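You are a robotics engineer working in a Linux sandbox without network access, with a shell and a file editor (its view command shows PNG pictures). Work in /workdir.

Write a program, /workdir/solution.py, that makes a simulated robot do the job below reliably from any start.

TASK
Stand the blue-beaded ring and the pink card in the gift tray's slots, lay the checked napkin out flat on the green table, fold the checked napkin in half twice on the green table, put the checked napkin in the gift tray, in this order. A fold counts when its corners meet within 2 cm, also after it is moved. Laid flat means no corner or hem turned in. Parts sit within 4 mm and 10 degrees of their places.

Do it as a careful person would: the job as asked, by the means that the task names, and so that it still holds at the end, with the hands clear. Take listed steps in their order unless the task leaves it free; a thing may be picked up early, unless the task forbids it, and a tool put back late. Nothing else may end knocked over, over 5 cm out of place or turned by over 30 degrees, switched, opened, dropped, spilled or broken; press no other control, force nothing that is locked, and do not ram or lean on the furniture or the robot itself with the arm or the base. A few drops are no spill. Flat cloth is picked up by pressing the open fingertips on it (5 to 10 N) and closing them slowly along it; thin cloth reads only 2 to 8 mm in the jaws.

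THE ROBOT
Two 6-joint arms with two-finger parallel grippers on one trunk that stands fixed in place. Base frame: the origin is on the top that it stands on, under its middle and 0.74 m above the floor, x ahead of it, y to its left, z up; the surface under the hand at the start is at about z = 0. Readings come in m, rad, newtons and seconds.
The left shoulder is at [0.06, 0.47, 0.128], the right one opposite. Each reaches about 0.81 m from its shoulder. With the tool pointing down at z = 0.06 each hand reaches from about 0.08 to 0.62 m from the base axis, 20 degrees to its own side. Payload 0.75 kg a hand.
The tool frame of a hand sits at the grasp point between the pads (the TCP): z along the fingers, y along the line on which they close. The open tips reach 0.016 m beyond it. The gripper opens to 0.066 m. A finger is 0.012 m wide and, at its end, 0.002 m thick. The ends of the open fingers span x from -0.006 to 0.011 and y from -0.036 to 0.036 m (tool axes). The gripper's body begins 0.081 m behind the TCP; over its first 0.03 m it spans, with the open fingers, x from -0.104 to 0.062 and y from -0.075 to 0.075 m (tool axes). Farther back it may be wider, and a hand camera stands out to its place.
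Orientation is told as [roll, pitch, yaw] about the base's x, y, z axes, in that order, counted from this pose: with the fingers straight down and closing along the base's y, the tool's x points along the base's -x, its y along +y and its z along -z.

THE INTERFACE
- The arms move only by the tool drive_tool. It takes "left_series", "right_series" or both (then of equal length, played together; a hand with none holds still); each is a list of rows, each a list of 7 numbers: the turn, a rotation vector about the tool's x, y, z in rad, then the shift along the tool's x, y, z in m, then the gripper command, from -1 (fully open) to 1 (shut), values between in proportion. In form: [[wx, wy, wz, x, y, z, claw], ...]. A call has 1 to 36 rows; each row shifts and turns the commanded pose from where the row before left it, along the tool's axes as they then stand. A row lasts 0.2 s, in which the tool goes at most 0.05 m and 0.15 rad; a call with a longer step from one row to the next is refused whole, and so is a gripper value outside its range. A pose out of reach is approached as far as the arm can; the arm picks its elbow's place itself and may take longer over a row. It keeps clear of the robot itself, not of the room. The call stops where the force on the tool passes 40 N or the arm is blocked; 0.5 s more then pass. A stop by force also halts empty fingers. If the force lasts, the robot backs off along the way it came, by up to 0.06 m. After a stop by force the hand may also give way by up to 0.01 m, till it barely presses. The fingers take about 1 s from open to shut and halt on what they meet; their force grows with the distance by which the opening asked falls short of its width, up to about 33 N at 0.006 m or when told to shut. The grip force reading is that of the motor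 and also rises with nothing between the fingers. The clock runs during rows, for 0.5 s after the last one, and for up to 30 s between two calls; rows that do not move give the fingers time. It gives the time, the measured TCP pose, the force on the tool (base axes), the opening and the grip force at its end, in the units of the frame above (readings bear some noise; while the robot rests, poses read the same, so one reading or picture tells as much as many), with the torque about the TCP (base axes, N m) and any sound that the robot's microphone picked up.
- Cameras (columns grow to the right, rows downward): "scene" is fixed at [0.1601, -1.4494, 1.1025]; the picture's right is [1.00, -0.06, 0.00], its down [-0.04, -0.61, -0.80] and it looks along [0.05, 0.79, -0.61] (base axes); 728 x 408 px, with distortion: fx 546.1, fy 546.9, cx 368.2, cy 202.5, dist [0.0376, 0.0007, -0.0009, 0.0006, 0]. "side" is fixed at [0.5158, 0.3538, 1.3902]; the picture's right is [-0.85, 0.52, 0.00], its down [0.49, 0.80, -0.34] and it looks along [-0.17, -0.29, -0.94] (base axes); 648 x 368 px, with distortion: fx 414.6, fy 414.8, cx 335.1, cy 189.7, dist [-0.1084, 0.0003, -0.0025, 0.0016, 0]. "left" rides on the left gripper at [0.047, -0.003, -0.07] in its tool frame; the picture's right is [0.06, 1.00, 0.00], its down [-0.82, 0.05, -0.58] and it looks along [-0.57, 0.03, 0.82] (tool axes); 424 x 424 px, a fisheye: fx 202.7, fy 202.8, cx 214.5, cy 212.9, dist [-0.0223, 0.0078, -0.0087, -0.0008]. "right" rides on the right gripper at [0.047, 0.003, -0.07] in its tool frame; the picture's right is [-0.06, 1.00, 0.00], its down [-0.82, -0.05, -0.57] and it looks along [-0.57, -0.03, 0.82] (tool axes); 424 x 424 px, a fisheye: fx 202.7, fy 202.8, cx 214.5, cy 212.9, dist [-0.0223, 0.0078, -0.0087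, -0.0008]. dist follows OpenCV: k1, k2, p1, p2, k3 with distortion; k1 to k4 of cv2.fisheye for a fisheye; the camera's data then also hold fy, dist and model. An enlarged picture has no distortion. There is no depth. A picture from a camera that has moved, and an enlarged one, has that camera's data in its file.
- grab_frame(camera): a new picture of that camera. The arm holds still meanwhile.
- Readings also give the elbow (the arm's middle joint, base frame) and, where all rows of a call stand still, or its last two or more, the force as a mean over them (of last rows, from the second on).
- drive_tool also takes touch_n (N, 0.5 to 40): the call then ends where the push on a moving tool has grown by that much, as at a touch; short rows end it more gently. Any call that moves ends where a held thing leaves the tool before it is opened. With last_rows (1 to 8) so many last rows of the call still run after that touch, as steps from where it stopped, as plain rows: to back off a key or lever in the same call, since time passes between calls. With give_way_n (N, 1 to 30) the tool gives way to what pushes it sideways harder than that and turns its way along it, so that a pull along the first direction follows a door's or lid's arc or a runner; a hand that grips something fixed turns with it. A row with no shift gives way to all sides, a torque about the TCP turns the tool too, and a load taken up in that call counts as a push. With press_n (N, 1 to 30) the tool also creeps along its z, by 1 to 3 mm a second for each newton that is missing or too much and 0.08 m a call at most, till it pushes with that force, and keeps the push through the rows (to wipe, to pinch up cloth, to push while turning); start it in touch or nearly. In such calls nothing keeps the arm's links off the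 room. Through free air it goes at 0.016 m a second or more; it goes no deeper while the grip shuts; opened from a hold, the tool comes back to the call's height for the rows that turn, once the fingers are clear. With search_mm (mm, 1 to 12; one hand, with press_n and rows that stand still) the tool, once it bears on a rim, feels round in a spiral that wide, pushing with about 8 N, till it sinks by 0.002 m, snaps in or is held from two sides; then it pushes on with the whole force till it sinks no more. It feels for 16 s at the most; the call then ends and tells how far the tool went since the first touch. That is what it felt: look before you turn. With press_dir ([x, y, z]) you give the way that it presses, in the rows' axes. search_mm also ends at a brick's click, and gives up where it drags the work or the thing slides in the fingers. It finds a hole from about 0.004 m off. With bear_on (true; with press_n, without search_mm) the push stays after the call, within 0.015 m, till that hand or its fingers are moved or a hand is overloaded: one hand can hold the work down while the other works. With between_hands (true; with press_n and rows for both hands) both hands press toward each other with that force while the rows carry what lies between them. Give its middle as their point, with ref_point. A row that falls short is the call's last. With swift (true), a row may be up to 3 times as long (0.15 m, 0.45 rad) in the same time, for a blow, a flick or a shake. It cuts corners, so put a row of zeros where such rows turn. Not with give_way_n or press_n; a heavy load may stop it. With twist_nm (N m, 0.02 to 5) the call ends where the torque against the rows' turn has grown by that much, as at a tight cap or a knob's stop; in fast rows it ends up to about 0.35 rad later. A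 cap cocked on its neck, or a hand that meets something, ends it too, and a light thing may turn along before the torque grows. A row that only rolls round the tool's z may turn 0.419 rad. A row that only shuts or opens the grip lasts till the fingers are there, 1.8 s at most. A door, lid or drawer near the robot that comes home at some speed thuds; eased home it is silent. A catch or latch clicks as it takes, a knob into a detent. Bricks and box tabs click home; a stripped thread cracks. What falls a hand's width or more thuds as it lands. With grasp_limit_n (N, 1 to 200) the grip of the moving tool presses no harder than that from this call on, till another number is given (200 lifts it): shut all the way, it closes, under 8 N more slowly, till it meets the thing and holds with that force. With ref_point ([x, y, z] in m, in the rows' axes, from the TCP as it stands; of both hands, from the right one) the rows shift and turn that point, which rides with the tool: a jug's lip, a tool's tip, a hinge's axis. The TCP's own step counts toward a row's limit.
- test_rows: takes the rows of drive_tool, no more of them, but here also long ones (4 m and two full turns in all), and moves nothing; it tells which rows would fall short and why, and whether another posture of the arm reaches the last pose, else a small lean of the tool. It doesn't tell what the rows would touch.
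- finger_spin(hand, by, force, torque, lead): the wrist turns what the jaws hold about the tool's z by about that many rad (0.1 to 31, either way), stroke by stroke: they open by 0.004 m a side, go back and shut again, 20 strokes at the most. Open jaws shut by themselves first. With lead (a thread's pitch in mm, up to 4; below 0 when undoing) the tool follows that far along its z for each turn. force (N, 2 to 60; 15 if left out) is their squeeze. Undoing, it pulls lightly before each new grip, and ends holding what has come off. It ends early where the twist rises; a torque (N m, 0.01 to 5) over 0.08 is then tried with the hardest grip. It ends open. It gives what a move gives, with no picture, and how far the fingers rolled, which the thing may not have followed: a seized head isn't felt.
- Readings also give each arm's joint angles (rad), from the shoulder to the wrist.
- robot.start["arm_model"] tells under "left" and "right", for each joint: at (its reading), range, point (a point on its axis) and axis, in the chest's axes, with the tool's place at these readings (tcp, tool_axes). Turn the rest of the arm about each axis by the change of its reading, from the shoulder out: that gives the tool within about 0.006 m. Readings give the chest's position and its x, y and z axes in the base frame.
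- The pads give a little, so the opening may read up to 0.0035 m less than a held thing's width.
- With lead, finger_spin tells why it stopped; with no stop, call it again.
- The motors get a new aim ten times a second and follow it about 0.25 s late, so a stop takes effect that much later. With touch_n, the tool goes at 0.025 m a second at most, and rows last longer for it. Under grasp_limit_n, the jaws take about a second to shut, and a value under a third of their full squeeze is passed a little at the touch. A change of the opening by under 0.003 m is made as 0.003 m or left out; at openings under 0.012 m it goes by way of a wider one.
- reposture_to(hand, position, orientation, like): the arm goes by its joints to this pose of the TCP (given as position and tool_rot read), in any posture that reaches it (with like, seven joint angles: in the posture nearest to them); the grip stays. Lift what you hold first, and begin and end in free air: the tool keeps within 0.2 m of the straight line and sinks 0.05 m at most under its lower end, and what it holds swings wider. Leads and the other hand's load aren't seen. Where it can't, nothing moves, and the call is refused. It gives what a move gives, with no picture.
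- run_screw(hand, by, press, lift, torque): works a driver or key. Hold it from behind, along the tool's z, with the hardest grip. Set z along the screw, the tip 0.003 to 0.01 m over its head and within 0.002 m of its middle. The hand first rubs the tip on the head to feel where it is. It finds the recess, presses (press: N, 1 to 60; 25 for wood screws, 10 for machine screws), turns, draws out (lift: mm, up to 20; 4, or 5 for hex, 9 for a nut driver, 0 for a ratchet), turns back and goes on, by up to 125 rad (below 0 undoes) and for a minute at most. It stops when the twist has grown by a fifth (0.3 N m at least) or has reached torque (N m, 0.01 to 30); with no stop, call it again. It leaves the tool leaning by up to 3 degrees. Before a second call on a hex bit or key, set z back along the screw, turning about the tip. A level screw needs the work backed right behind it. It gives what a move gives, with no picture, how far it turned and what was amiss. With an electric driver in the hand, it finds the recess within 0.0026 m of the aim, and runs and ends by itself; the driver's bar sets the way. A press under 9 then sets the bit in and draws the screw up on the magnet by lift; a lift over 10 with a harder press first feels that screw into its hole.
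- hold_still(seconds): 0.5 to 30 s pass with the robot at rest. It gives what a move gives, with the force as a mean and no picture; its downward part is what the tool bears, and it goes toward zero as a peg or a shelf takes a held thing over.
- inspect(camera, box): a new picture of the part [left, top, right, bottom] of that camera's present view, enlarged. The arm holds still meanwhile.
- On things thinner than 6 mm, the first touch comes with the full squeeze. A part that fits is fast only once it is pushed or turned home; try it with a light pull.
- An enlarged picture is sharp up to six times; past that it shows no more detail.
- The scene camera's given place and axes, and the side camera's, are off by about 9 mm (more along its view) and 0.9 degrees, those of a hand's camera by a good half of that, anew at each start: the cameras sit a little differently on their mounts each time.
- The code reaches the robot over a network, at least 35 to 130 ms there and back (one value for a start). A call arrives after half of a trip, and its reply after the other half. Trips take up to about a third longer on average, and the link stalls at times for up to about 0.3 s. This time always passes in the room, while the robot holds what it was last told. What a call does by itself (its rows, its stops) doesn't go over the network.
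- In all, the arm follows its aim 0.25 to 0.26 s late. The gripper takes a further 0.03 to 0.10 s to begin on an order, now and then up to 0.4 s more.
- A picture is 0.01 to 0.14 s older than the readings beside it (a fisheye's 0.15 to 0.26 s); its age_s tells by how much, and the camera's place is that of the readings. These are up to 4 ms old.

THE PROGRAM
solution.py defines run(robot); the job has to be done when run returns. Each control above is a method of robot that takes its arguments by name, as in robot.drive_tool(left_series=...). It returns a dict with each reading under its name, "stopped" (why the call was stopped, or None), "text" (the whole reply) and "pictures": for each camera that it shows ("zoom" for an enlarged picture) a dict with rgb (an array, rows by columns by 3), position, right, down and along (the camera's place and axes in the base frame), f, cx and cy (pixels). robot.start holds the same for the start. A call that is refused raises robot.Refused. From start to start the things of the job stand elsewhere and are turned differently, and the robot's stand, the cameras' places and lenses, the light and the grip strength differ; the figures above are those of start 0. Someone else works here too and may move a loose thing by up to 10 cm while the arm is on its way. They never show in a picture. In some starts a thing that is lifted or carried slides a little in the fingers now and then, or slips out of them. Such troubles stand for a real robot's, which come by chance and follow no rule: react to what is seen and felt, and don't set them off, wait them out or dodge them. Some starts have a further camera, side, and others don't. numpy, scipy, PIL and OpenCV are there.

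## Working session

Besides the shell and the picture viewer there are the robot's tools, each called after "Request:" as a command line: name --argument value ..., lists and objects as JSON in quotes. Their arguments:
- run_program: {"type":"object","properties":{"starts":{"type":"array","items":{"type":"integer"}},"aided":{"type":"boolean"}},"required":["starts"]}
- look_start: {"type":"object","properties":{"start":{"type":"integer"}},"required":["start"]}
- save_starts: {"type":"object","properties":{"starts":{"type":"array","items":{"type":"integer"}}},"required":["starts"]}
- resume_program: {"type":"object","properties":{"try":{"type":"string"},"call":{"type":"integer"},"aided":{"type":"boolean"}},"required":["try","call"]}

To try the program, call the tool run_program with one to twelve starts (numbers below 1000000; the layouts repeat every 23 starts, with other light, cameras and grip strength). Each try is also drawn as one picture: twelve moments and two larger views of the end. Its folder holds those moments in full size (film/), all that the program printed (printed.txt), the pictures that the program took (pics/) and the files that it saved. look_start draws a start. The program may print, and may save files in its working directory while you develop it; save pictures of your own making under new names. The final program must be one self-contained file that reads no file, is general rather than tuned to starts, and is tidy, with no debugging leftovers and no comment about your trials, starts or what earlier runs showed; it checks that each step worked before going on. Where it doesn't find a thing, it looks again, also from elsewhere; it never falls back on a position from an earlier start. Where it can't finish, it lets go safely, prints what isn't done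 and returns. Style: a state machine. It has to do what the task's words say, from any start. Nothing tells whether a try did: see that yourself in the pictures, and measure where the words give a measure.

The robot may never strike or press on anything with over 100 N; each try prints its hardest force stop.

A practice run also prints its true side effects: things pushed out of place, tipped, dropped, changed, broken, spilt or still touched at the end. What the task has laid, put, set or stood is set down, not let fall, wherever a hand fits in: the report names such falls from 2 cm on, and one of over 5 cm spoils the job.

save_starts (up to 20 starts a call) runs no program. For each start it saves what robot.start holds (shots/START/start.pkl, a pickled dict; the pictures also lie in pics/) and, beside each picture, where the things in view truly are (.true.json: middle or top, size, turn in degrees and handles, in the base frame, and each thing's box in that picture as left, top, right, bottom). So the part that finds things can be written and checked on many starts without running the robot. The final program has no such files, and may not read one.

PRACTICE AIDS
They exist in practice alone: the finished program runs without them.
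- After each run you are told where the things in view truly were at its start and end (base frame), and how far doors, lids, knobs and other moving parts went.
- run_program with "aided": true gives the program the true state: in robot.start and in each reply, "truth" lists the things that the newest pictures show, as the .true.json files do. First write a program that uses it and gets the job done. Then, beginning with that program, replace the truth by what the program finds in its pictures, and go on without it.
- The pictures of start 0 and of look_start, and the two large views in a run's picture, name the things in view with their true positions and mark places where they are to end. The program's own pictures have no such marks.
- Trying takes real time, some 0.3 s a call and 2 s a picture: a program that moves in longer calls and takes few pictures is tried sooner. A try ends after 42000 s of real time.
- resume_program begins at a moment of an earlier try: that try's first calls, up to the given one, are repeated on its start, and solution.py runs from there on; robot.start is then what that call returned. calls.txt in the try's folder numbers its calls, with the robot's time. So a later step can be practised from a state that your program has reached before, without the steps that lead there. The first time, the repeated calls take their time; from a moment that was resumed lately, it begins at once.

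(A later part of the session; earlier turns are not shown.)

```bash
cd /workdir; cat > show_truth.py <<'E'
import json,glob,sys,pickle
for s in range(int(sys.argv[1]),int(sys.argv[2])):
    T={}
    for f in sorted(glob.glob(f'shots/{s}/pics/*.true.json')):
        for t in json.load(open(f))['things']:
            k=t['name']+('_top' if 'top' in t else '')
            T[k]=t
    st=pickle.load(open(f'shots/{s}/start.pkl','rb'))
    g=lambda k:(tuple(T[k].get('centre',T[k].get('top'))[:2])+(T[k].get('yaw'),)) if k in T else None
    print(s,'side' in st['pictures'],'ring',g('blue-beaded ring'),'blk',g('ring block'),'card',g('pink card'),'nap',g('checked napkin')[:2],'tray',g('gift tray'),'tab',g('green table_top'))
E
python3 show_truth.py 0 23
python3 - <<'E'
from PIL import Image
import numpy as np
for cam in ['scene']:
    for k in range(2):
        W=Image.new('RGB',(728*3,408*4))
        for i in range(12):
            s=k*12+i
            if s>22: break
            im=Image.open(f'/workdir/shots/{s}/pics/000_{cam}.png')
            W.paste(im,((i%3)*728,(i//3)*408))
        W.save(f'/workdir/pics/m_{cam}{k}.png')
E
```

```text
0 True ring (0.344, 0.049, 157.0) blk (0.322, 0.143, -116.0) card (0.259, 0.402, -91.0) nap (0.381, 0.286) tray (0.33, -0.38, -90.0) tab (0.33, -0.045, -90.0)
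1 True ring (0.123, 0.258, 68.0) blk (0.21, 0.275, -90.0) card (0.28, 0.432, -94.0) nap (0.452, 0.355) tray (0.33, -0.33, -90.0) tab (0.33, 0.005, -90.0)
2 True ring (0.136, 0.321, 77.0) blk (0.21, 0.275, -90.0) card (0.299, 0.45, -67.0) nap (0.389, 0.274) tray (0.33, -0.33, -90.0) tab (0.33, 0.005, -90.0)
3 True ring (0.13, 0.253, 119.0) blk (0.21, 0.275, -90.0) card (0.211, 0.435, -80.0) nap (0.406, 0.308) tray (0.33, -0.33, -90.0) tab (0.33, 0.005, -90.0)
4 True ring (0.125, 0.227, 142.0) blk (0.21, 0.225, -90.0) card (0.256, 0.366, -102.0) nap (0.385, 0.222) tray (0.33, -0.38, -90.0) tab (0.33, -0.045, -90.0)
5 True ring (0.07, 0.119, 49.0) blk (0.047, 0.214, -52.0) card (0.17, 0.267, -89.0) nap (0.372, 0.411) tray (0.33, -0.33, -90.0) tab (0.33, 0.005, -90.0)
6 True ring (0.127, 0.292, 159.0) blk (0.21, 0.275, -90.0) card (0.236, 0.428, -68.0) nap (0.408, 0.293) tray (0.33, -0.33, -90.0) tab (0.33, 0.005, -90.0)
7 True ring (0.242, 0.183, -169.0) blk (0.21, 0.275, -90.0) card (0.23, 0.407, -85.0) nap (0.437, 0.374) tray (0.33, -0.33, -90.0) tab (0.33, 0.005, -90.0)
8 True ring (0.132, 0.288, -132.0) blk (0.21, 0.275, -90.0) card (0.243, 0.39, -93.0) nap (0.349, 0.3) tray (0.33, -0.33, -90.0) tab (0.33, 0.005, -90.0)
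9 True ring (0.111, 0.293, -3.0) blk (0.21, 0.275, -90.0) card (0.261, 0.431, -65.0) nap (0.443, 0.343) tray (0.33, -0.33, -90.0) tab (0.33, 0.005, -90.0)
10 True ring (0.138, 0.327, 104.0) blk (0.21, 0.275, -90.0) card (0.226, 0.39, -91.0) nap (0.428, 0.384) tray (0.33, -0.33, -90.0) tab (0.33, 0.005, -90.0)
11 True ring (0.014, 0.226, 5.0) blk (0.077, 0.227, -97.0) card (0.165, 0.298, -79.0) nap (0.397, 0.376) tray (0.33, -0.33, -90.0) tab (0.33, 0.005, -90.0)
12 True ring (0.236, 0.129, 8.0) blk (0.252, 0.222, -103.0) card (0.198, 0.442, -73.0) nap (0.469, 0.321) tray (0.33, -0.33, -90.0) tab (0.33, 0.005, -90.0)
13 True ring (0.105, 0.123, 71.0) blk (0.087, 0.204, -108.0) card (0.221, 0.31, -123.0) nap (0.398, 0.346) tray (0.33, -0.33, -90.0) tab (0.33, 0.005, -90.0)
14 True ring (0.122, 0.279, -109.0) blk (0.21, 0.275, -90.0) card (0.303, 0.461, -98.0) nap (0.377, 0.292) tray (0.33, -0.33, -90.0) tab (0.33, 0.005, -90.0)
15 True ring (0.087, 0.217, 177.0) blk (0.123, 0.29, -74.0) card (0.257, 0.444, -51.0) nap (0.426, 0.271) tray (0.33, -0.33, -90.0) tab (0.33, 0.005, -90.0)
16 True ring (0.129, 0.232, -4.0) blk (0.21, 0.275, -90.0) card (0.18, 0.417, -123.0) nap (0.391, 0.37) tray (0.33, -0.33, -90.0) tab (0.33, 0.005, -90.0)
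17 True ring (0.248, 0.139, -7.0) blk (0.313, 0.164, -103.0) card (0.264, 0.425, -82.0) nap (0.438, 0.286) tray (0.33, -0.33, -90.0) tab (0.33, 0.005, -90.0)
18 True ring (0.115, 0.335, -174.0) blk (0.21, 0.225, -90.0) card (0.235, 0.383, -79.0) nap (0.355, 0.204) tray (0.33, -0.38, -90.0) tab (0.33, -0.045, -90.0)
19 True ring (0.257, 0.087, -21.0) blk (0.322, 0.155, -90.0) card (0.216, 0.324, -57.0) nap (0.4, 0.391) tray (0.33, -0.33, -90.0) tab (0.33, 0.005, -90.0)
20 True ring (0.265, 0.112, -115.0) blk (0.258, 0.202, -109.0) card (0.185, 0.388, -125.0) nap (0.418, 0.386) tray (0.33, -0.33, -90.0) tab (0.33, 0.005, -90.0)
21 True ring (0.129, 0.223, -34.0) blk (0.21, 0.275, -90.0) card (0.2, 0.405, -114.0) nap (0.4, 0.399) tray (0.33, -0.33, -90.0) tab (0.33, 0.005, -90.0)
22 True ring (0.147, 0.152, 71.0) blk (0.16, 0.25, -57.0) card (0.26, 0.465, -96.0) nap (0.42, 0.358) tray (0.33, -0.33, -90.0) tab (0.33, 0.005, -90.0)
```

View /workdir/pics/m_scene0.png

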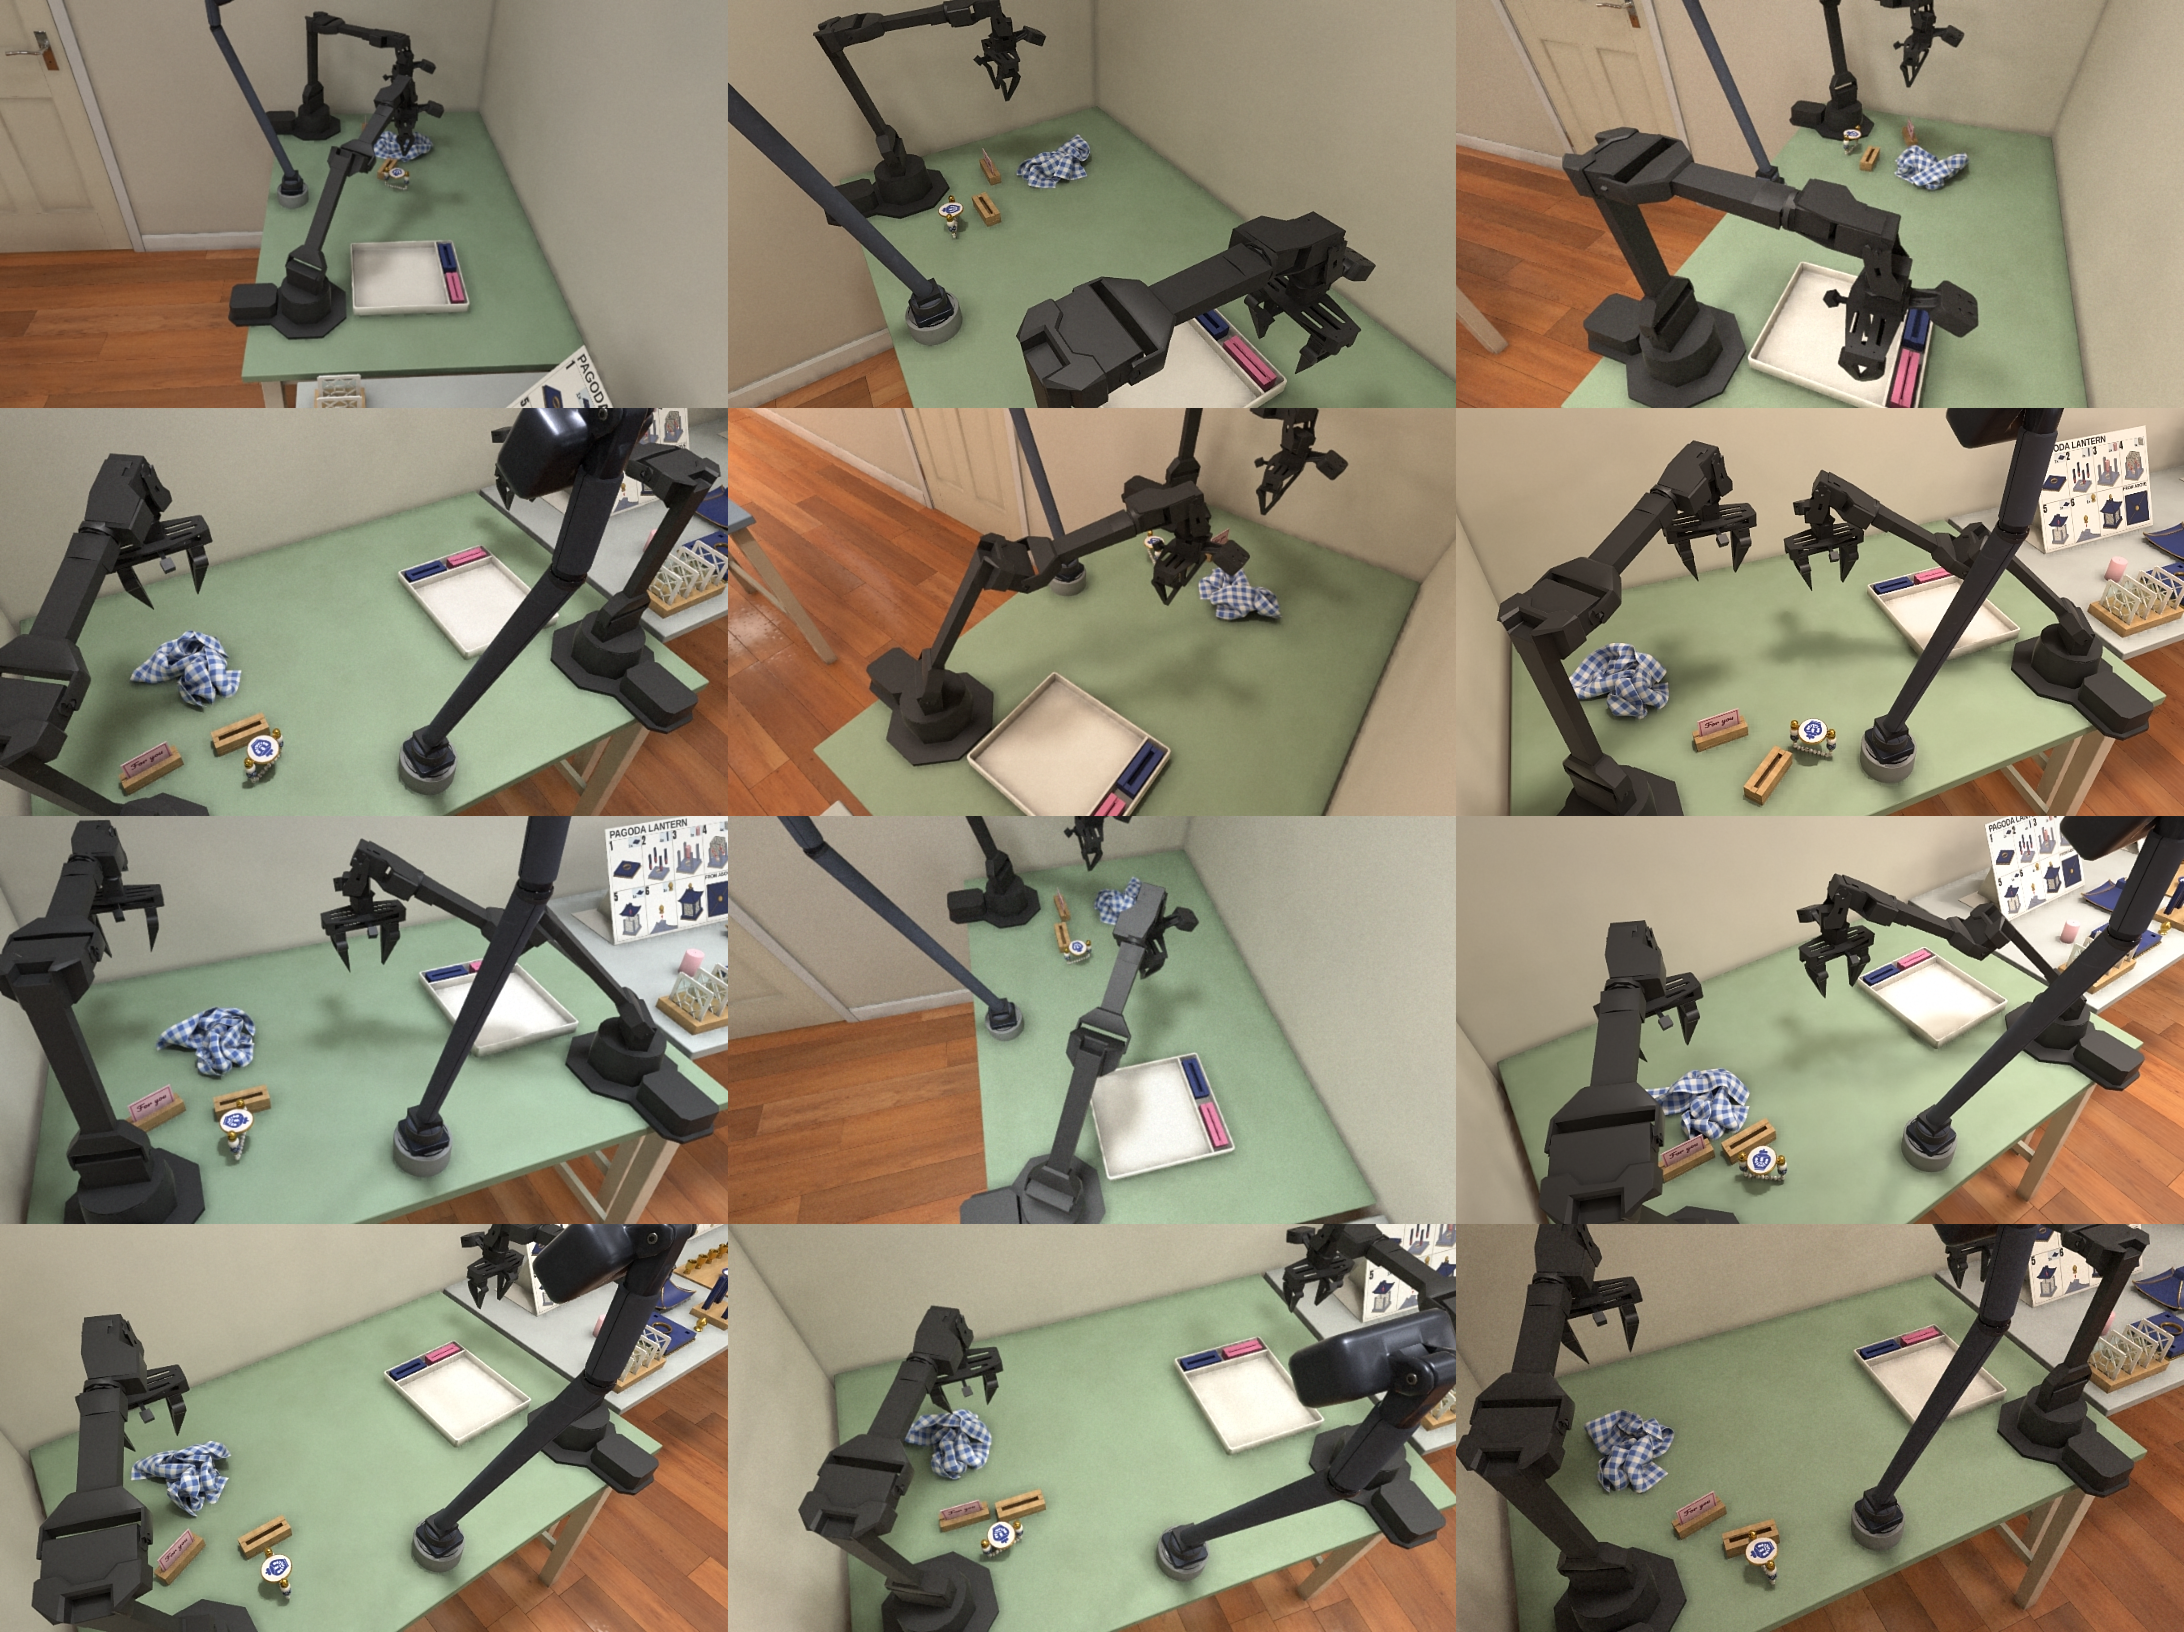

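```bash
cd /workdir; cat > solution.py <<'E'
import numpy as np, os, sys, time
from scipy.spatial.transform import Rotation as Rot
R0=np.diag([-1.,1,-1])
def rpy(r,p,y): return Rot.from_euler('xyz',[r,p,y]).as_matrix()@R0
class B:
    def __init__(s,robot):
        s.r=robot; s.last=robot.start
        s.cmd={h:s.pose(h) for h in('left','right')}
        s.g={'left':-1,'right':-1}
    def pose(s,h): return np.array(s.last[h+'_position']),rpy(*s.last[h+'_tool_rot'])
    def move(s,h,p,R,step=0.03,**k):
        p0,Ra=s.cmd[h]; p=np.array(p,float)
        w=Rot.from_matrix(Ra.T@R).as_rotvec()
        n=int(max(1,np.ceil(np.linalg.norm(p-p0)/step),np.ceil(np.linalg.norm(w)/0.12)))
        rows=[];Rc=Ra
        for i in range(n):
            rows.append(list(w/n)+list(Rc.T@(p-p0)/n)+[s.g[h]])
            Rc=Rc@Rot.from_rotvec(w/n).as_matrix()
        t=time.time()
        s.last=s.r.drive_tool(**{h+'_series':rows},**k)
        s.cmd[h]=(p,R)
        q,Q=s.pose(h)
        print(h,'n',n,'err',np.round(q-p,4),np.round(Rot.from_matrix(Q@R.T).as_rotvec(),3),s.last['stopped'],s.last[h+'_force'],'t',s.last['t'],'real',round(time.time()-t,2),list(s.last.get('pictures',{})))
def run(robot):
    print(os.getcwd(),os.listdir('.'),__file__, os.path.exists('/workdir/show_truth.py'))
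    b=B(robot)
    T={t['name']:t for t in robot.start['truth']}
    print(T.keys())
    ring=np.array(T['blue-beaded ring']['centre'])
    b.move('right',[0.42,-0.33,0.14],rpy(0,0,0))
    print(b.last['text'])
    print(b.last.keys())
    t=time.time();r=robot.grab_frame(camera='right');print('pic',time.time()-t,r.keys(),r['text'])
    t=time.time();r=robot.inspect(camera='right',box=[110,20,310,220]);print('pic',time.time()-t,{k:(v if k!='rgb' else v.shape) for k,v in r['pictures']['zoom'].items()})
    b.move('left',ring+[0,0,0.12],rpy(0,0,0))
    robot.grab_frame(camera='left')
    robot.inspect(camera='left',box=[130,30,290,190])
    b.move('left',ring+[0,0,0.12],rpy(0,0,0))
    b.move('left',ring+[0,0,0.12],rpy(0,0,0))
    P=robot.start['pictures']
    for cam in('scene','side'):
        import json
    for t in robot.start['truth']: print(t)
    for cam,box in (('scene',[230,300,310,380]),('scene',[110,320,190,400]),('scene',[395,130,495,190])):
        robot.inspect(camera=cam,box=box)
E
```

```text
(no output)
```

Request:
run_program --starts '[3]' --aided true

```text
start 3: the program ran to its end; ended at 7 s after 11 calls; force stops 0; side effects: none; picture: runs/003_start3/film.png
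truly, at the start (base frame, m): blue-beaded ring middle [0.13, 0.253, 0.038], turned 119.0 degrees; pink card middle [0.211, 0.435, 0.038], turned -80.0 degrees; checked napkin middle [0.406, 0.308, 0.025], its own corners [[0.299, 0.316, 0.018], [0.372, 0.226, 0.001], [0.402, 0.239, 0.015], [0.446, 0.439, 0.005]], 20% lying open; green table top [0.33, 0.005, 0.0], turned -90.0 degrees; gift tray top [0.305, -0.33, 0.005], turned -90.0 degrees; gift tray middle [0.33, -0.33, 0.016], turned -90.0 degrees; ring block middle [0.21, 0.275, 0.015], turned -90.0 degrees; card stand middle [0.212, 0.435, 0.013], turned -80.0 degrees; fretwork pane middle [0.142, -0.7, 0.053], turned 0.0 degrees; fretwork pane middle [0.142, -0.75, 0.053], turned 0.0 degrees; pink votive middle [0.28, -0.85, 0.03], turned -90.0 degrees; pane block middle [0.142, -0.775, 0.013], turned -90.0 degrees; fretwork pane middle [0.142, -0.8, 0.053], turned 0.0 degrees
truly, at the end (base frame, m): blue-beaded ring middle [0.13, 0.253, 0.038], turned 119.0 degrees; pink card middle [0.211, 0.435, 0.038], turned -80.0 degrees; checked napkin middle [0.406, 0.308, 0.025], its own corners [[0.299, 0.316, 0.018], [0.372, 0.226, 0.001], [0.402, 0.239, 0.015], [0.446, 0.439, 0.005]], 20% lying open; green table top [0.33, 0.005, 0.0], turned -90.0 degrees; gift tray top [0.305, -0.33, 0.005], turned -90.0 degrees; gift tray middle [0.33, -0.33, 0.016], turned -90.0 degrees; ring block middle [0.21, 0.275, 0.015], turned -90.0 degrees; card stand middle [0.212, 0.435, 0.013], turned -80.0 degrees
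text', 'taken', 'truth', 'pictures']) taken
pic 1.0187098979949951 {'position': array([ 0.3695, -0.3311,  0.2124]), 'right': array([ 0.0573,  0.9984, -0.0046]), 'down': array([ 0.8195, -0.0445,  0.5713]), 'along': array([ 0.5702, -0.0365, -0.8207]), 'f': 140.9, 'cx': 301.9, 'cy': 301.9, 'age_s': 0.208, 'rgb': (424, 424, 3)}
left n 8 err [0.0025 0.0007 0.0033] [-0.004 -0.005  0.004] None [0.8, 0.3, 3.2] t 4.4 real 5.71 []
left n 1 err [0.0014 0.0005 0.0023] [-0.003 -0.005 -0.   ] None [-0.1, 0.1, 3.3] t 5.4 real 1.91 []
left n 1 err [0.0014 0.0006 0.0021] [-0.003 -0.005 -0.   ] None [1.4, -0.5, 2.5] t 6.2 real 3.03 []
{'name': 'blue-beaded ring', 'centre': [0.13, 0.253, 0.038], 'size': [0.088, 0.058, 0.076], 'yaw': 119.0, 'tilt': 0, 'foot_top_z': [0.0, 0.076]}
{'name': 'pink card', 'centre': [0.211, 0.435, 0.038], 'size': [0.078, 0.001, 0.06], 'yaw': -80.0, 'tilt': 2, 'foot_top_z': [0.008, 0.068]}
{'name': 'checked napkin', 'centre': [0.406, 0.308, 0.025], 'corners': [[0.372, 0.226, 0.001], [0.495, 0.323, 0.026], [0.446, 0.439, 0.005], [0.299, 0.316, 0.018]], 'top_z': 0.079, 'own_corners': [[0.299, 0.316, 0.018], [0.372, 0.226, 0.001], [0.402, 0.239, 0.015], [0.446, 0.439, 0.005]], 'lies_open': 0.2}
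{'name': 'green table', 'top': [0.33, 0.005, 0.0], 'size': [1.23, 0.81], 'yaw': -90.0}
{'name': 'gift tray', 'top': [0.305, -0.33, 0.005], 'size': [0.24, 0.24], 'yaw': -90.0}
{'name': 'gift tray', 'centre': [0.33, -0.33, 0.016], 'size': [0.25, 0.3, 0.031], 'yaw': -90.0, 'tilt': 0, 'foot_top_z': [0.0, 0.031]}
{'name': 'ring block', 'centre': [0.21, 0.275, 0.015], 'size': [0.099, 0.037, 0.03], 'yaw': -90.0, 'tilt': 0, 'foot_top_z': [0.0, 0.03]}
{'name': 'card stand', 'centre': [0.212, 0.435, 0.013], 'size': [0.099, 0.031, 0.026], 'yaw': -80.0, 'tilt': 0, 'foot_top_z': [0.0, 0.026]}
{'name': 'fretwork pane', 'centre': [0.142, -0.7, 0.053], 'size': [0.091, 0.003, 0.094], 'yaw': 0.0, 'tilt': 0, 'foot_top_z': [0.006, 0.1]}
{'name': 'fretwork pane', 'centre': [0.142, -0.75, 0.053], 'size': [0.091, 0.003, 0.094], 'yaw': 0.0, 'tilt': 0, 'foot_top_z': [0.006, 0.1]}
{'name': 'pink votive', 'centre': [0.28, -0.85, 0.03], 'size': [0.04, 0.04, 0.06], 'yaw': -90.0, 'tilt': 0, 'foot_top_z': [0.0, 0.06]}
{'name': 'pane block', 'centre': [0.142, -0.775, 0.013], 'size': [0.19, 0.11, 0.026], 'yaw': -90.0, 'tilt': 0, 'foot_top_z': [0.0, 0.026]}
{'name': 'fretwork pane', 'centre': [0.142, -0.8, 0.053], 'size': [0.091, 0.003, 0.094], 'yaw': 0.0, 'tilt': 0, 'foot_top_z': [0.006, 0.1]}
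```

```bash
cd /workdir; ls -R runs/003_start3; head -c 3500 runs/003_start3/printed.txt; cat runs/003_start3/calls.txt
```

```text
runs/003_start3:
calls.txt
film
film.png
pics
printed.txt
solution.py

runs/003_start3/film:
00_0s.png
01_0s.png
02_0s.png
03_5s.png
04_5s.png
05_5s.png
06_5s.png
07_5s.png
08_5s.png
09_7s.png
10_7s.png
11_7s.png

runs/003_start3/pics:
000_left.json
000_left.png
000_right.json
000_right.png
000_scene.json
000_scene.png
000_side.json
000_side.png
002_right.json
002_right.png
003_zoom.json
003_zoom.png
005_left.json
005_left.png
006_zoom.json
006_zoom.png
010_zoom.json
010_zoom.png
011_zoom.json
011_zoom.png
012_zoom.json
012_zoom.png
/workdir/runs/003_start3 ['.link', 'solution.py', 'printed.txt', 'pics'] solution.py True
dict_keys(['blue-beaded ring', 'pink card', 'checked napkin', 'green table', 'gift tray', 'ring block', 'card stand', 'fretwork pane', 'pink votive', 'pane block'])
right n 6 err [-0.0039 -0.0039  0.0015] [-0.003  0.003  0.001] None [-6.6, -2.5, -0.9] t 1.8 real 3.9 []
t: 1.8
left_position: [0.279, 0.3127, 0.3299]
left_tool_rot: [0.005, 0.005, 0.0]
left_force: [0.5, -0.4, 1.8]
left_moment: [-0.02, 0.09, 0.01]
left_grip_width: 0.0661
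left_gripper_force: 0.1
left_joint angles: [0.623, -0.239, 0.0, 1.485, 0.0, 1.904, 0.623]
left_elbow: [0.0489, 0.4781, 0.4342]
right_position: [0.4161, -0.3339, 0.1415]
right_tool_rot: [-0.003, 0.003, 0.001]
right_force: [-6.6, -2.5, -0.9]
right_moment: [-0.09, 0.16, 0.04]
right_grip_width: 0.0661
right_gripper_force: 0.2
right_joint angles: [0.367, 0.112, 0.0, 1.723, -0.002, 1.312, 0.365]
right_elbow: [0.1468, -0.4371, 0.42]
right joints allow a turn about the tool's z of: [2.618, -3.316]
chest position: [0.0002, 0.0001, 0.1282]
chest axes: [[1.0, 0.0, 0.0], [0.0, 1.0, 0.0], [0.0, 0.0, 1.0]]
dict_keys(['stopped', 'text', 't', 'left_position', 'left_tool_rot', 'left_force', 'left_moment', 'left_grip_width', 'left_gripper_force', 'left_joint angles', 'left_elbow', 'right_position', 'right_tool_rot', 'right_force', 'right_moment', 'right_grip_width', 'right_gripper_force', 'right_joint angles', 'right_elbow', "right joints allow a turn about the tool's z of", 'chest position', 'chest axes', 'truth', 'pictures'])
pic 1.3153469562530518 dict_keys(['stopped', 'text', 'taken', 'truth', 'pictures']) taken
pic 1.0187098979949951 {'position': array([ 0.3695, -0.3311,  0.2124]), 'right': array([ 0.0573,  0.9984, -0.0046]), 'down': array([ 0.8195, -0.0445,  0.5713]), 'along': array([ 0.5702, -0.0365, -0.8207]), 'f': 140.9, 'cx': 301.9, 'cy': 301.9, 'age_s': 0.208, 'rgb': (424, 424, 3)}
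left n 8 err [0.0025 0.0007 0.0033] [-0.004 -0.005  0.004] None [0.8, 0.3, 3.2] t 4.4 real 5.71 []
left n 1 err [0.0014 0.0005 0.0023] [-0.003 -0.005 -0.   ] None [-0.1, 0.1, 3.3] t 5.4 real 1.91 []
left n 1 err [0.0014 0.0006 0.0021] [-0.003 -0.005 -0.   ] None [1.4, -0.5, 2.5] t 6.2 real 3.03 []
{'name': 'blue-beaded ring', 'centre': [0.13, 0.253, 0.038], 'size': [0.088, 0.058, 0.076], 'yaw': 119.0, 'tilt': 0, 'foot_top_z': [0.0, 0.076]}
{'name': 'pink card', 'centre': [0.211, 0.435, 0.038], 'size': [0.078, 0.001, 0.06], 'yaw': -80.0, 'tilt': 2, 'foot_top_z': [0.008, 0.068]}
{'name': 'checked napkin', 'centre': [0.406, 0.308, 0.025], 'corners': [[0.372, 0.226, 0.001], [0.495, 0.323, 0.026], [0.446, 0.439, 0.005], [0.299, 0.316, 0.018]], 'top_z': 0.079, 'own_corners': [[0.299, 0.316, 0.018], [0.372, 0.226, 0.001], [0.402, 0.239, 0.015], [0.446, 0.439, 0.005]], 'lies_open': 0.2}
{'name': 'green table', 'top': [0.33, 0.005, 0.0], 'size': [1.23, 0.81], 'yaw': -90.0}
{'name': 'gift tray', 'top': [0.305, -0.33, 0.005], 'size': [0.24, 0.24], 'yaw': -90.0}
{'name': 'gift tray', 'centre': [0.33, -0.33, 0.016], 'size': [0.25, 0.3, 0.031], 'yaw': -90.0, 'tilt': 0, 'foot_top_z': [0.0, 0.031]}
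{'name': 'ring block', 'centre': [0.21, 0.275, 0.015], 'size': [0.099, 0.037, 0.03], 'yaw': -90.0, 'tilt': 0, 'foot_top_z': [0.0, 0.03]}
{'name': 'card stand', 'centre': [0.212, 0.435, 0.013], 'size': [0.099, 0.031, 0.026], 'yaw': -80.0, 'tilt': 0, 'foot_top_z': [0.0, 0.026]}
{'name': 'fretwork pane', 'centre': [0.142, -0.7, 0.053], 'size': [0.091, 0.003, 0.094], 'yaw': 1 1.8 s drive_tool
2 2.0 s grab_frame
3 2.1 s inspect
4 4.4 s drive_tool
5 4.5 s grab_frame
6 4.6 s inspect
7 5.4 s drive_tool
8 6.2 s drive_tool
9 6.3 s inspect
10 6.4 s inspect
11 6.6 s inspect
```

```bash
cd /workdir; cat > mont.py <<'E'
import sys,glob
from PIL import Image, ImageDraw
def mont(files,out,cols=3,h=424,label=True):
    ims=[Image.open(f).convert('RGB') for f in files]
    ims=[i.resize((int(i.width*h/i.height),h),Image.LANCZOS) for i in ims]
    rows=[list(zip(ims,files))[i:i+cols] for i in range(0,len(ims),cols)]
    W=max(sum(i.width for i,_ in r) for r in rows)
    M=Image.new('RGB',(W,h*len(rows)))
    d=ImageDraw.Draw(M)
    for k,r in enumerate(rows):
        x=0
        for i,f in r:
            M.paste(i,(x,k*h))
            if label: d.text((x+3,k*h+3),f.split('/')[-1][:-4],fill=(255,255,0))
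            x+=i.width
    M.save(out)
if __name__=='__main__':
    mont(sys.argv[3:],'/workdir/pics/m.png',int(sys.argv[1]),int(sys.argv[2]))
E
python3 mont.py 4 424 runs/003_start3/pics/00[2-9]*.png runs/003_start3/pics/01*.png
```

```text
(no output)
```

View /workdir/pics/m.png

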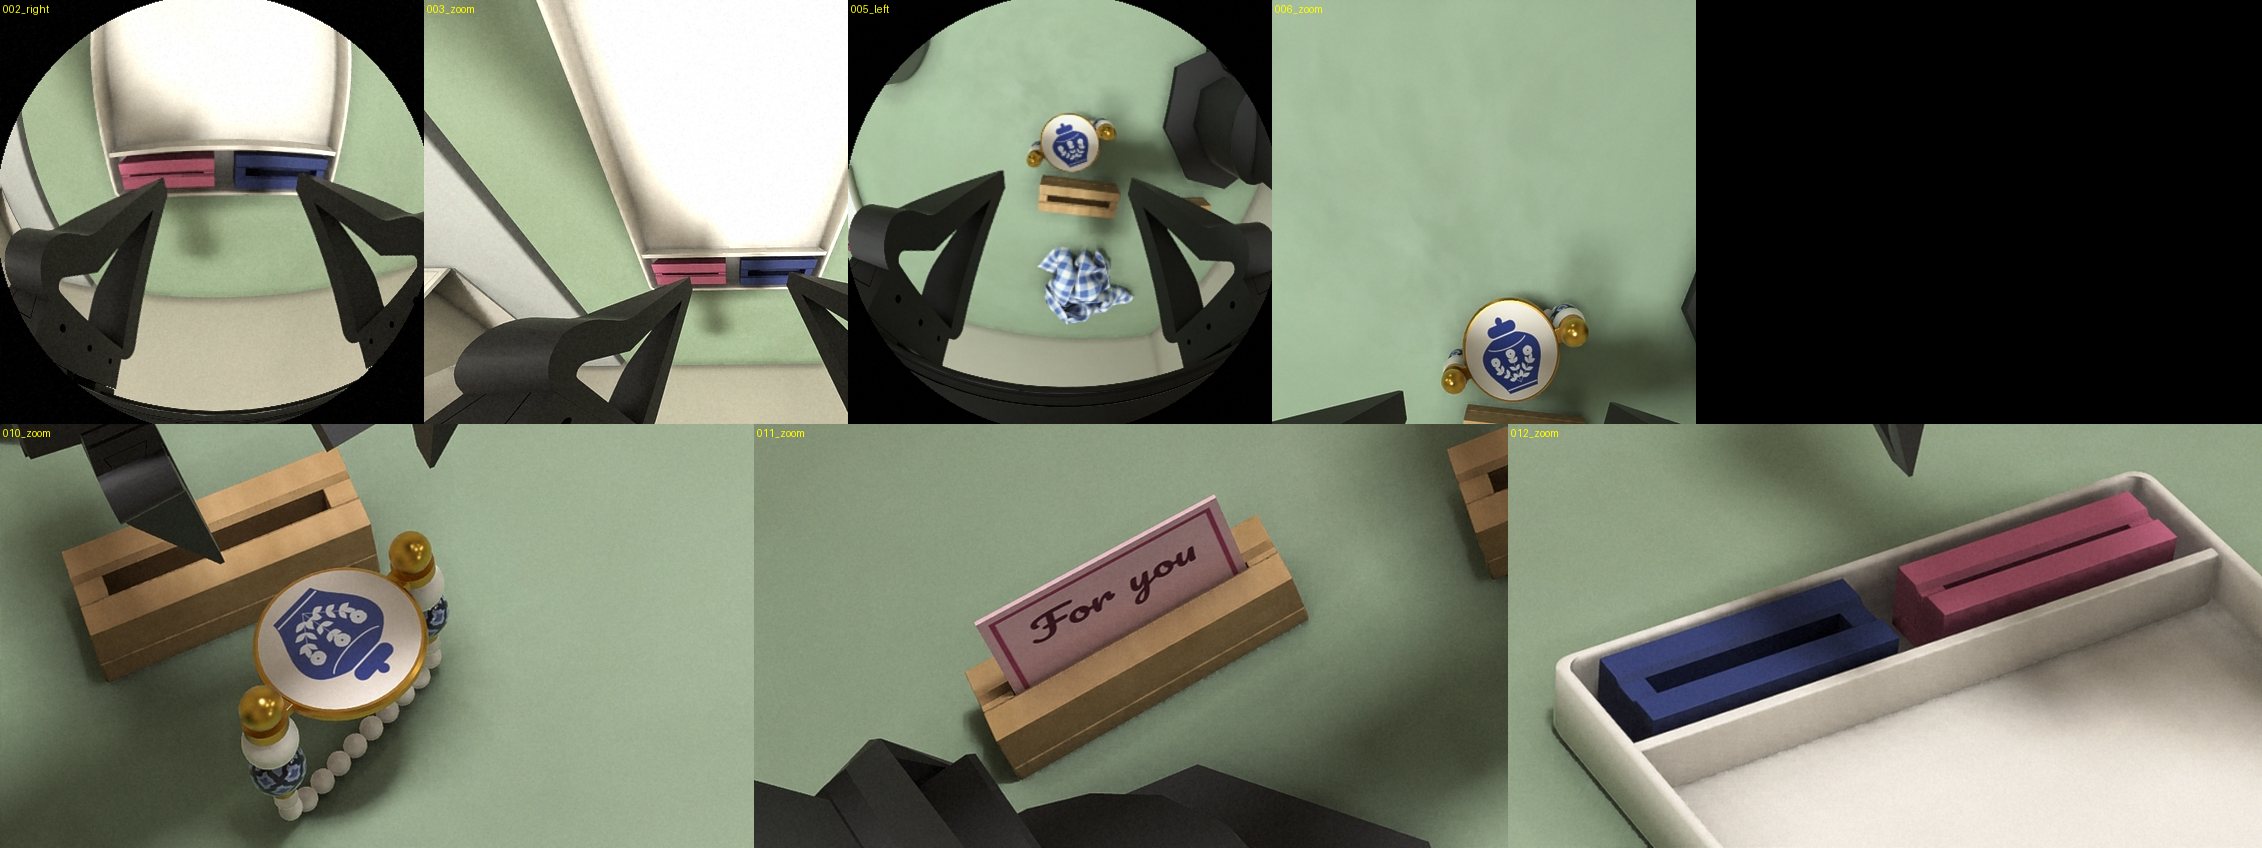

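```bash
mkdir -p /workdir/dev && cd /workdir/dev && cat > base.py <<'E'
import numpy as np, time, pickle
from scipy.spatial.transform import Rotation as Rot
np.set_printoptions(precision=4,suppress=True,linewidth=160)
R0=np.diag([-1.,1,-1])
HANDS=('left','right')
def rpy(r,p,y): return Rot.from_euler('xyz',[r,p,y]).as_matrix()@R0
def rv(w): return Rot.from_rotvec(w).as_matrix()
def lg(R): return Rot.from_matrix(R).as_rotvec()
def tool(yaw,tilt=0,az=None):
    """yaw about vertical, then lean the fingers by tilt toward azimuth az"""
    az=yaw if az is None else az
    return rv(tilt*np.array([np.sin(az),-np.cos(az),0]))@rpy(0,0,yaw)
class B:
    def __init__(s,robot):
        s.r=robot; s.last=robot.start
        s.cmd={h:s.pose(h) for h in HANDS}
        s.g={h:1-2*min(1,s.last[h+'_grip_width']/0.066) for h in HANDS}
        s.log=[]; s.verbose=True
    def pose(s,h): return np.array(s.last[h+'_position']),rpy(*s.last[h+'_tool_rot'])
    def rows(s,h,p,R,n):
        p0,Ra=s.cmd[h]; w=lg(Ra.T@R); rows=[];Rc=Ra
        for i in range(n):
            rows.append([float(v) for v in list(w/n)+list(Rc.T@(p-p0)/n)+[s.g[h]]]); Rc=Rc@rv(w/n)
        return rows
    def move(s,goals,step=0.035,hold=0,**k):
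        n=1
        goals={h:(np.array(p,float),s.cmd[h][1] if R is None else R) for h,(p,R) in goals.items()}
        for h,(p,R) in goals.items():
            p0,Ra=s.cmd[h]
            n=int(max(n,np.ceil(np.linalg.norm(p-p0)/step),np.ceil(np.linalg.norm(lg(Ra.T@R))/0.14)))
        ser={h+'_series':s.rows(h,p,R,n)+[[0]*6+[s.g[h]]]*hold for h,(p,R) in goals.items()}
        t=time.time()
        s.last=s.r.drive_tool(**ser,**k)
        for h,(p,R) in goals.items():
            s.cmd[h]=(p,R); q,Q=s.pose(h)
            if s.verbose: print(h,'n',n,'at',q,'err',q-p,np.round(lg(Q@R.T),3),s.last['stopped'],'F',s.last[h+'_force'],'w',s.last[h+'_grip_width'],'t',s.last['t'],'real',round(time.time()-t,1))
        extra=[l for l in s.last['text'].split('\n') if l.split(':')[0].replace('left_','').replace('right_','') not in ('t','position','tool_rot','force','moment','grip_width','gripper_force','joint angles','elbow','chest position','chest axes') and 'joints allow' not in l]
        if extra: print('   TEXT',extra)
        return s.last
    def go(s,h,p,R=None,**k): return s.move({h:(p,R)},**k)
    def snap(s,cam,tag=''):
        r=s.r.grab_frame(camera=cam)
        s.log.append(dict(cam=cam,tag=tag,pic=r['pictures'][cam],truth=r.get('truth'),read={k:v for k,v in s.last.items() if k not in('pictures','truth','text')}))
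        return r
    def save(s):
        pickle.dump(dict(start=s.r.start,log=s.log),open('log.pkl','wb'))
E
cat > /workdir/solution.py <<'E'
import sys; sys.path.insert(0,'/workdir/dev')
from base import *
def run(robot):
    b=B(robot)
    rng=np.random.default_rng(1)
    b.move({'left':([0.3,0.25,0.28],tool(-0.6)),'right':([0.3,-0.3,0.25],tool(0.3))})
    for i in range(22):
        g={}
        for h,sg in(('left',1),('right',-1)):
            p=np.array([rng.uniform(0.22,0.45),sg*rng.uniform(0.14,0.42),rng.uniform(0.13,0.28)])
            az=np.arctan2(p[1]-sg*0.47,p[0]-0.06)
            g[h]=(p,tool(az+rng.uniform(-1.2,1.2),rng.uniform(-0.3,0.6),az+rng.uniform(-0.8,0.8)))
        b.move(g,hold=1)
        b.snap('left');b.snap('right')
    b.save()
    p,R=b.cmd['right']
    for i in range(8):
        p=p+[0.001,0,0.001]; b.go('right',p,R)
E
```

```text
(no output)
```

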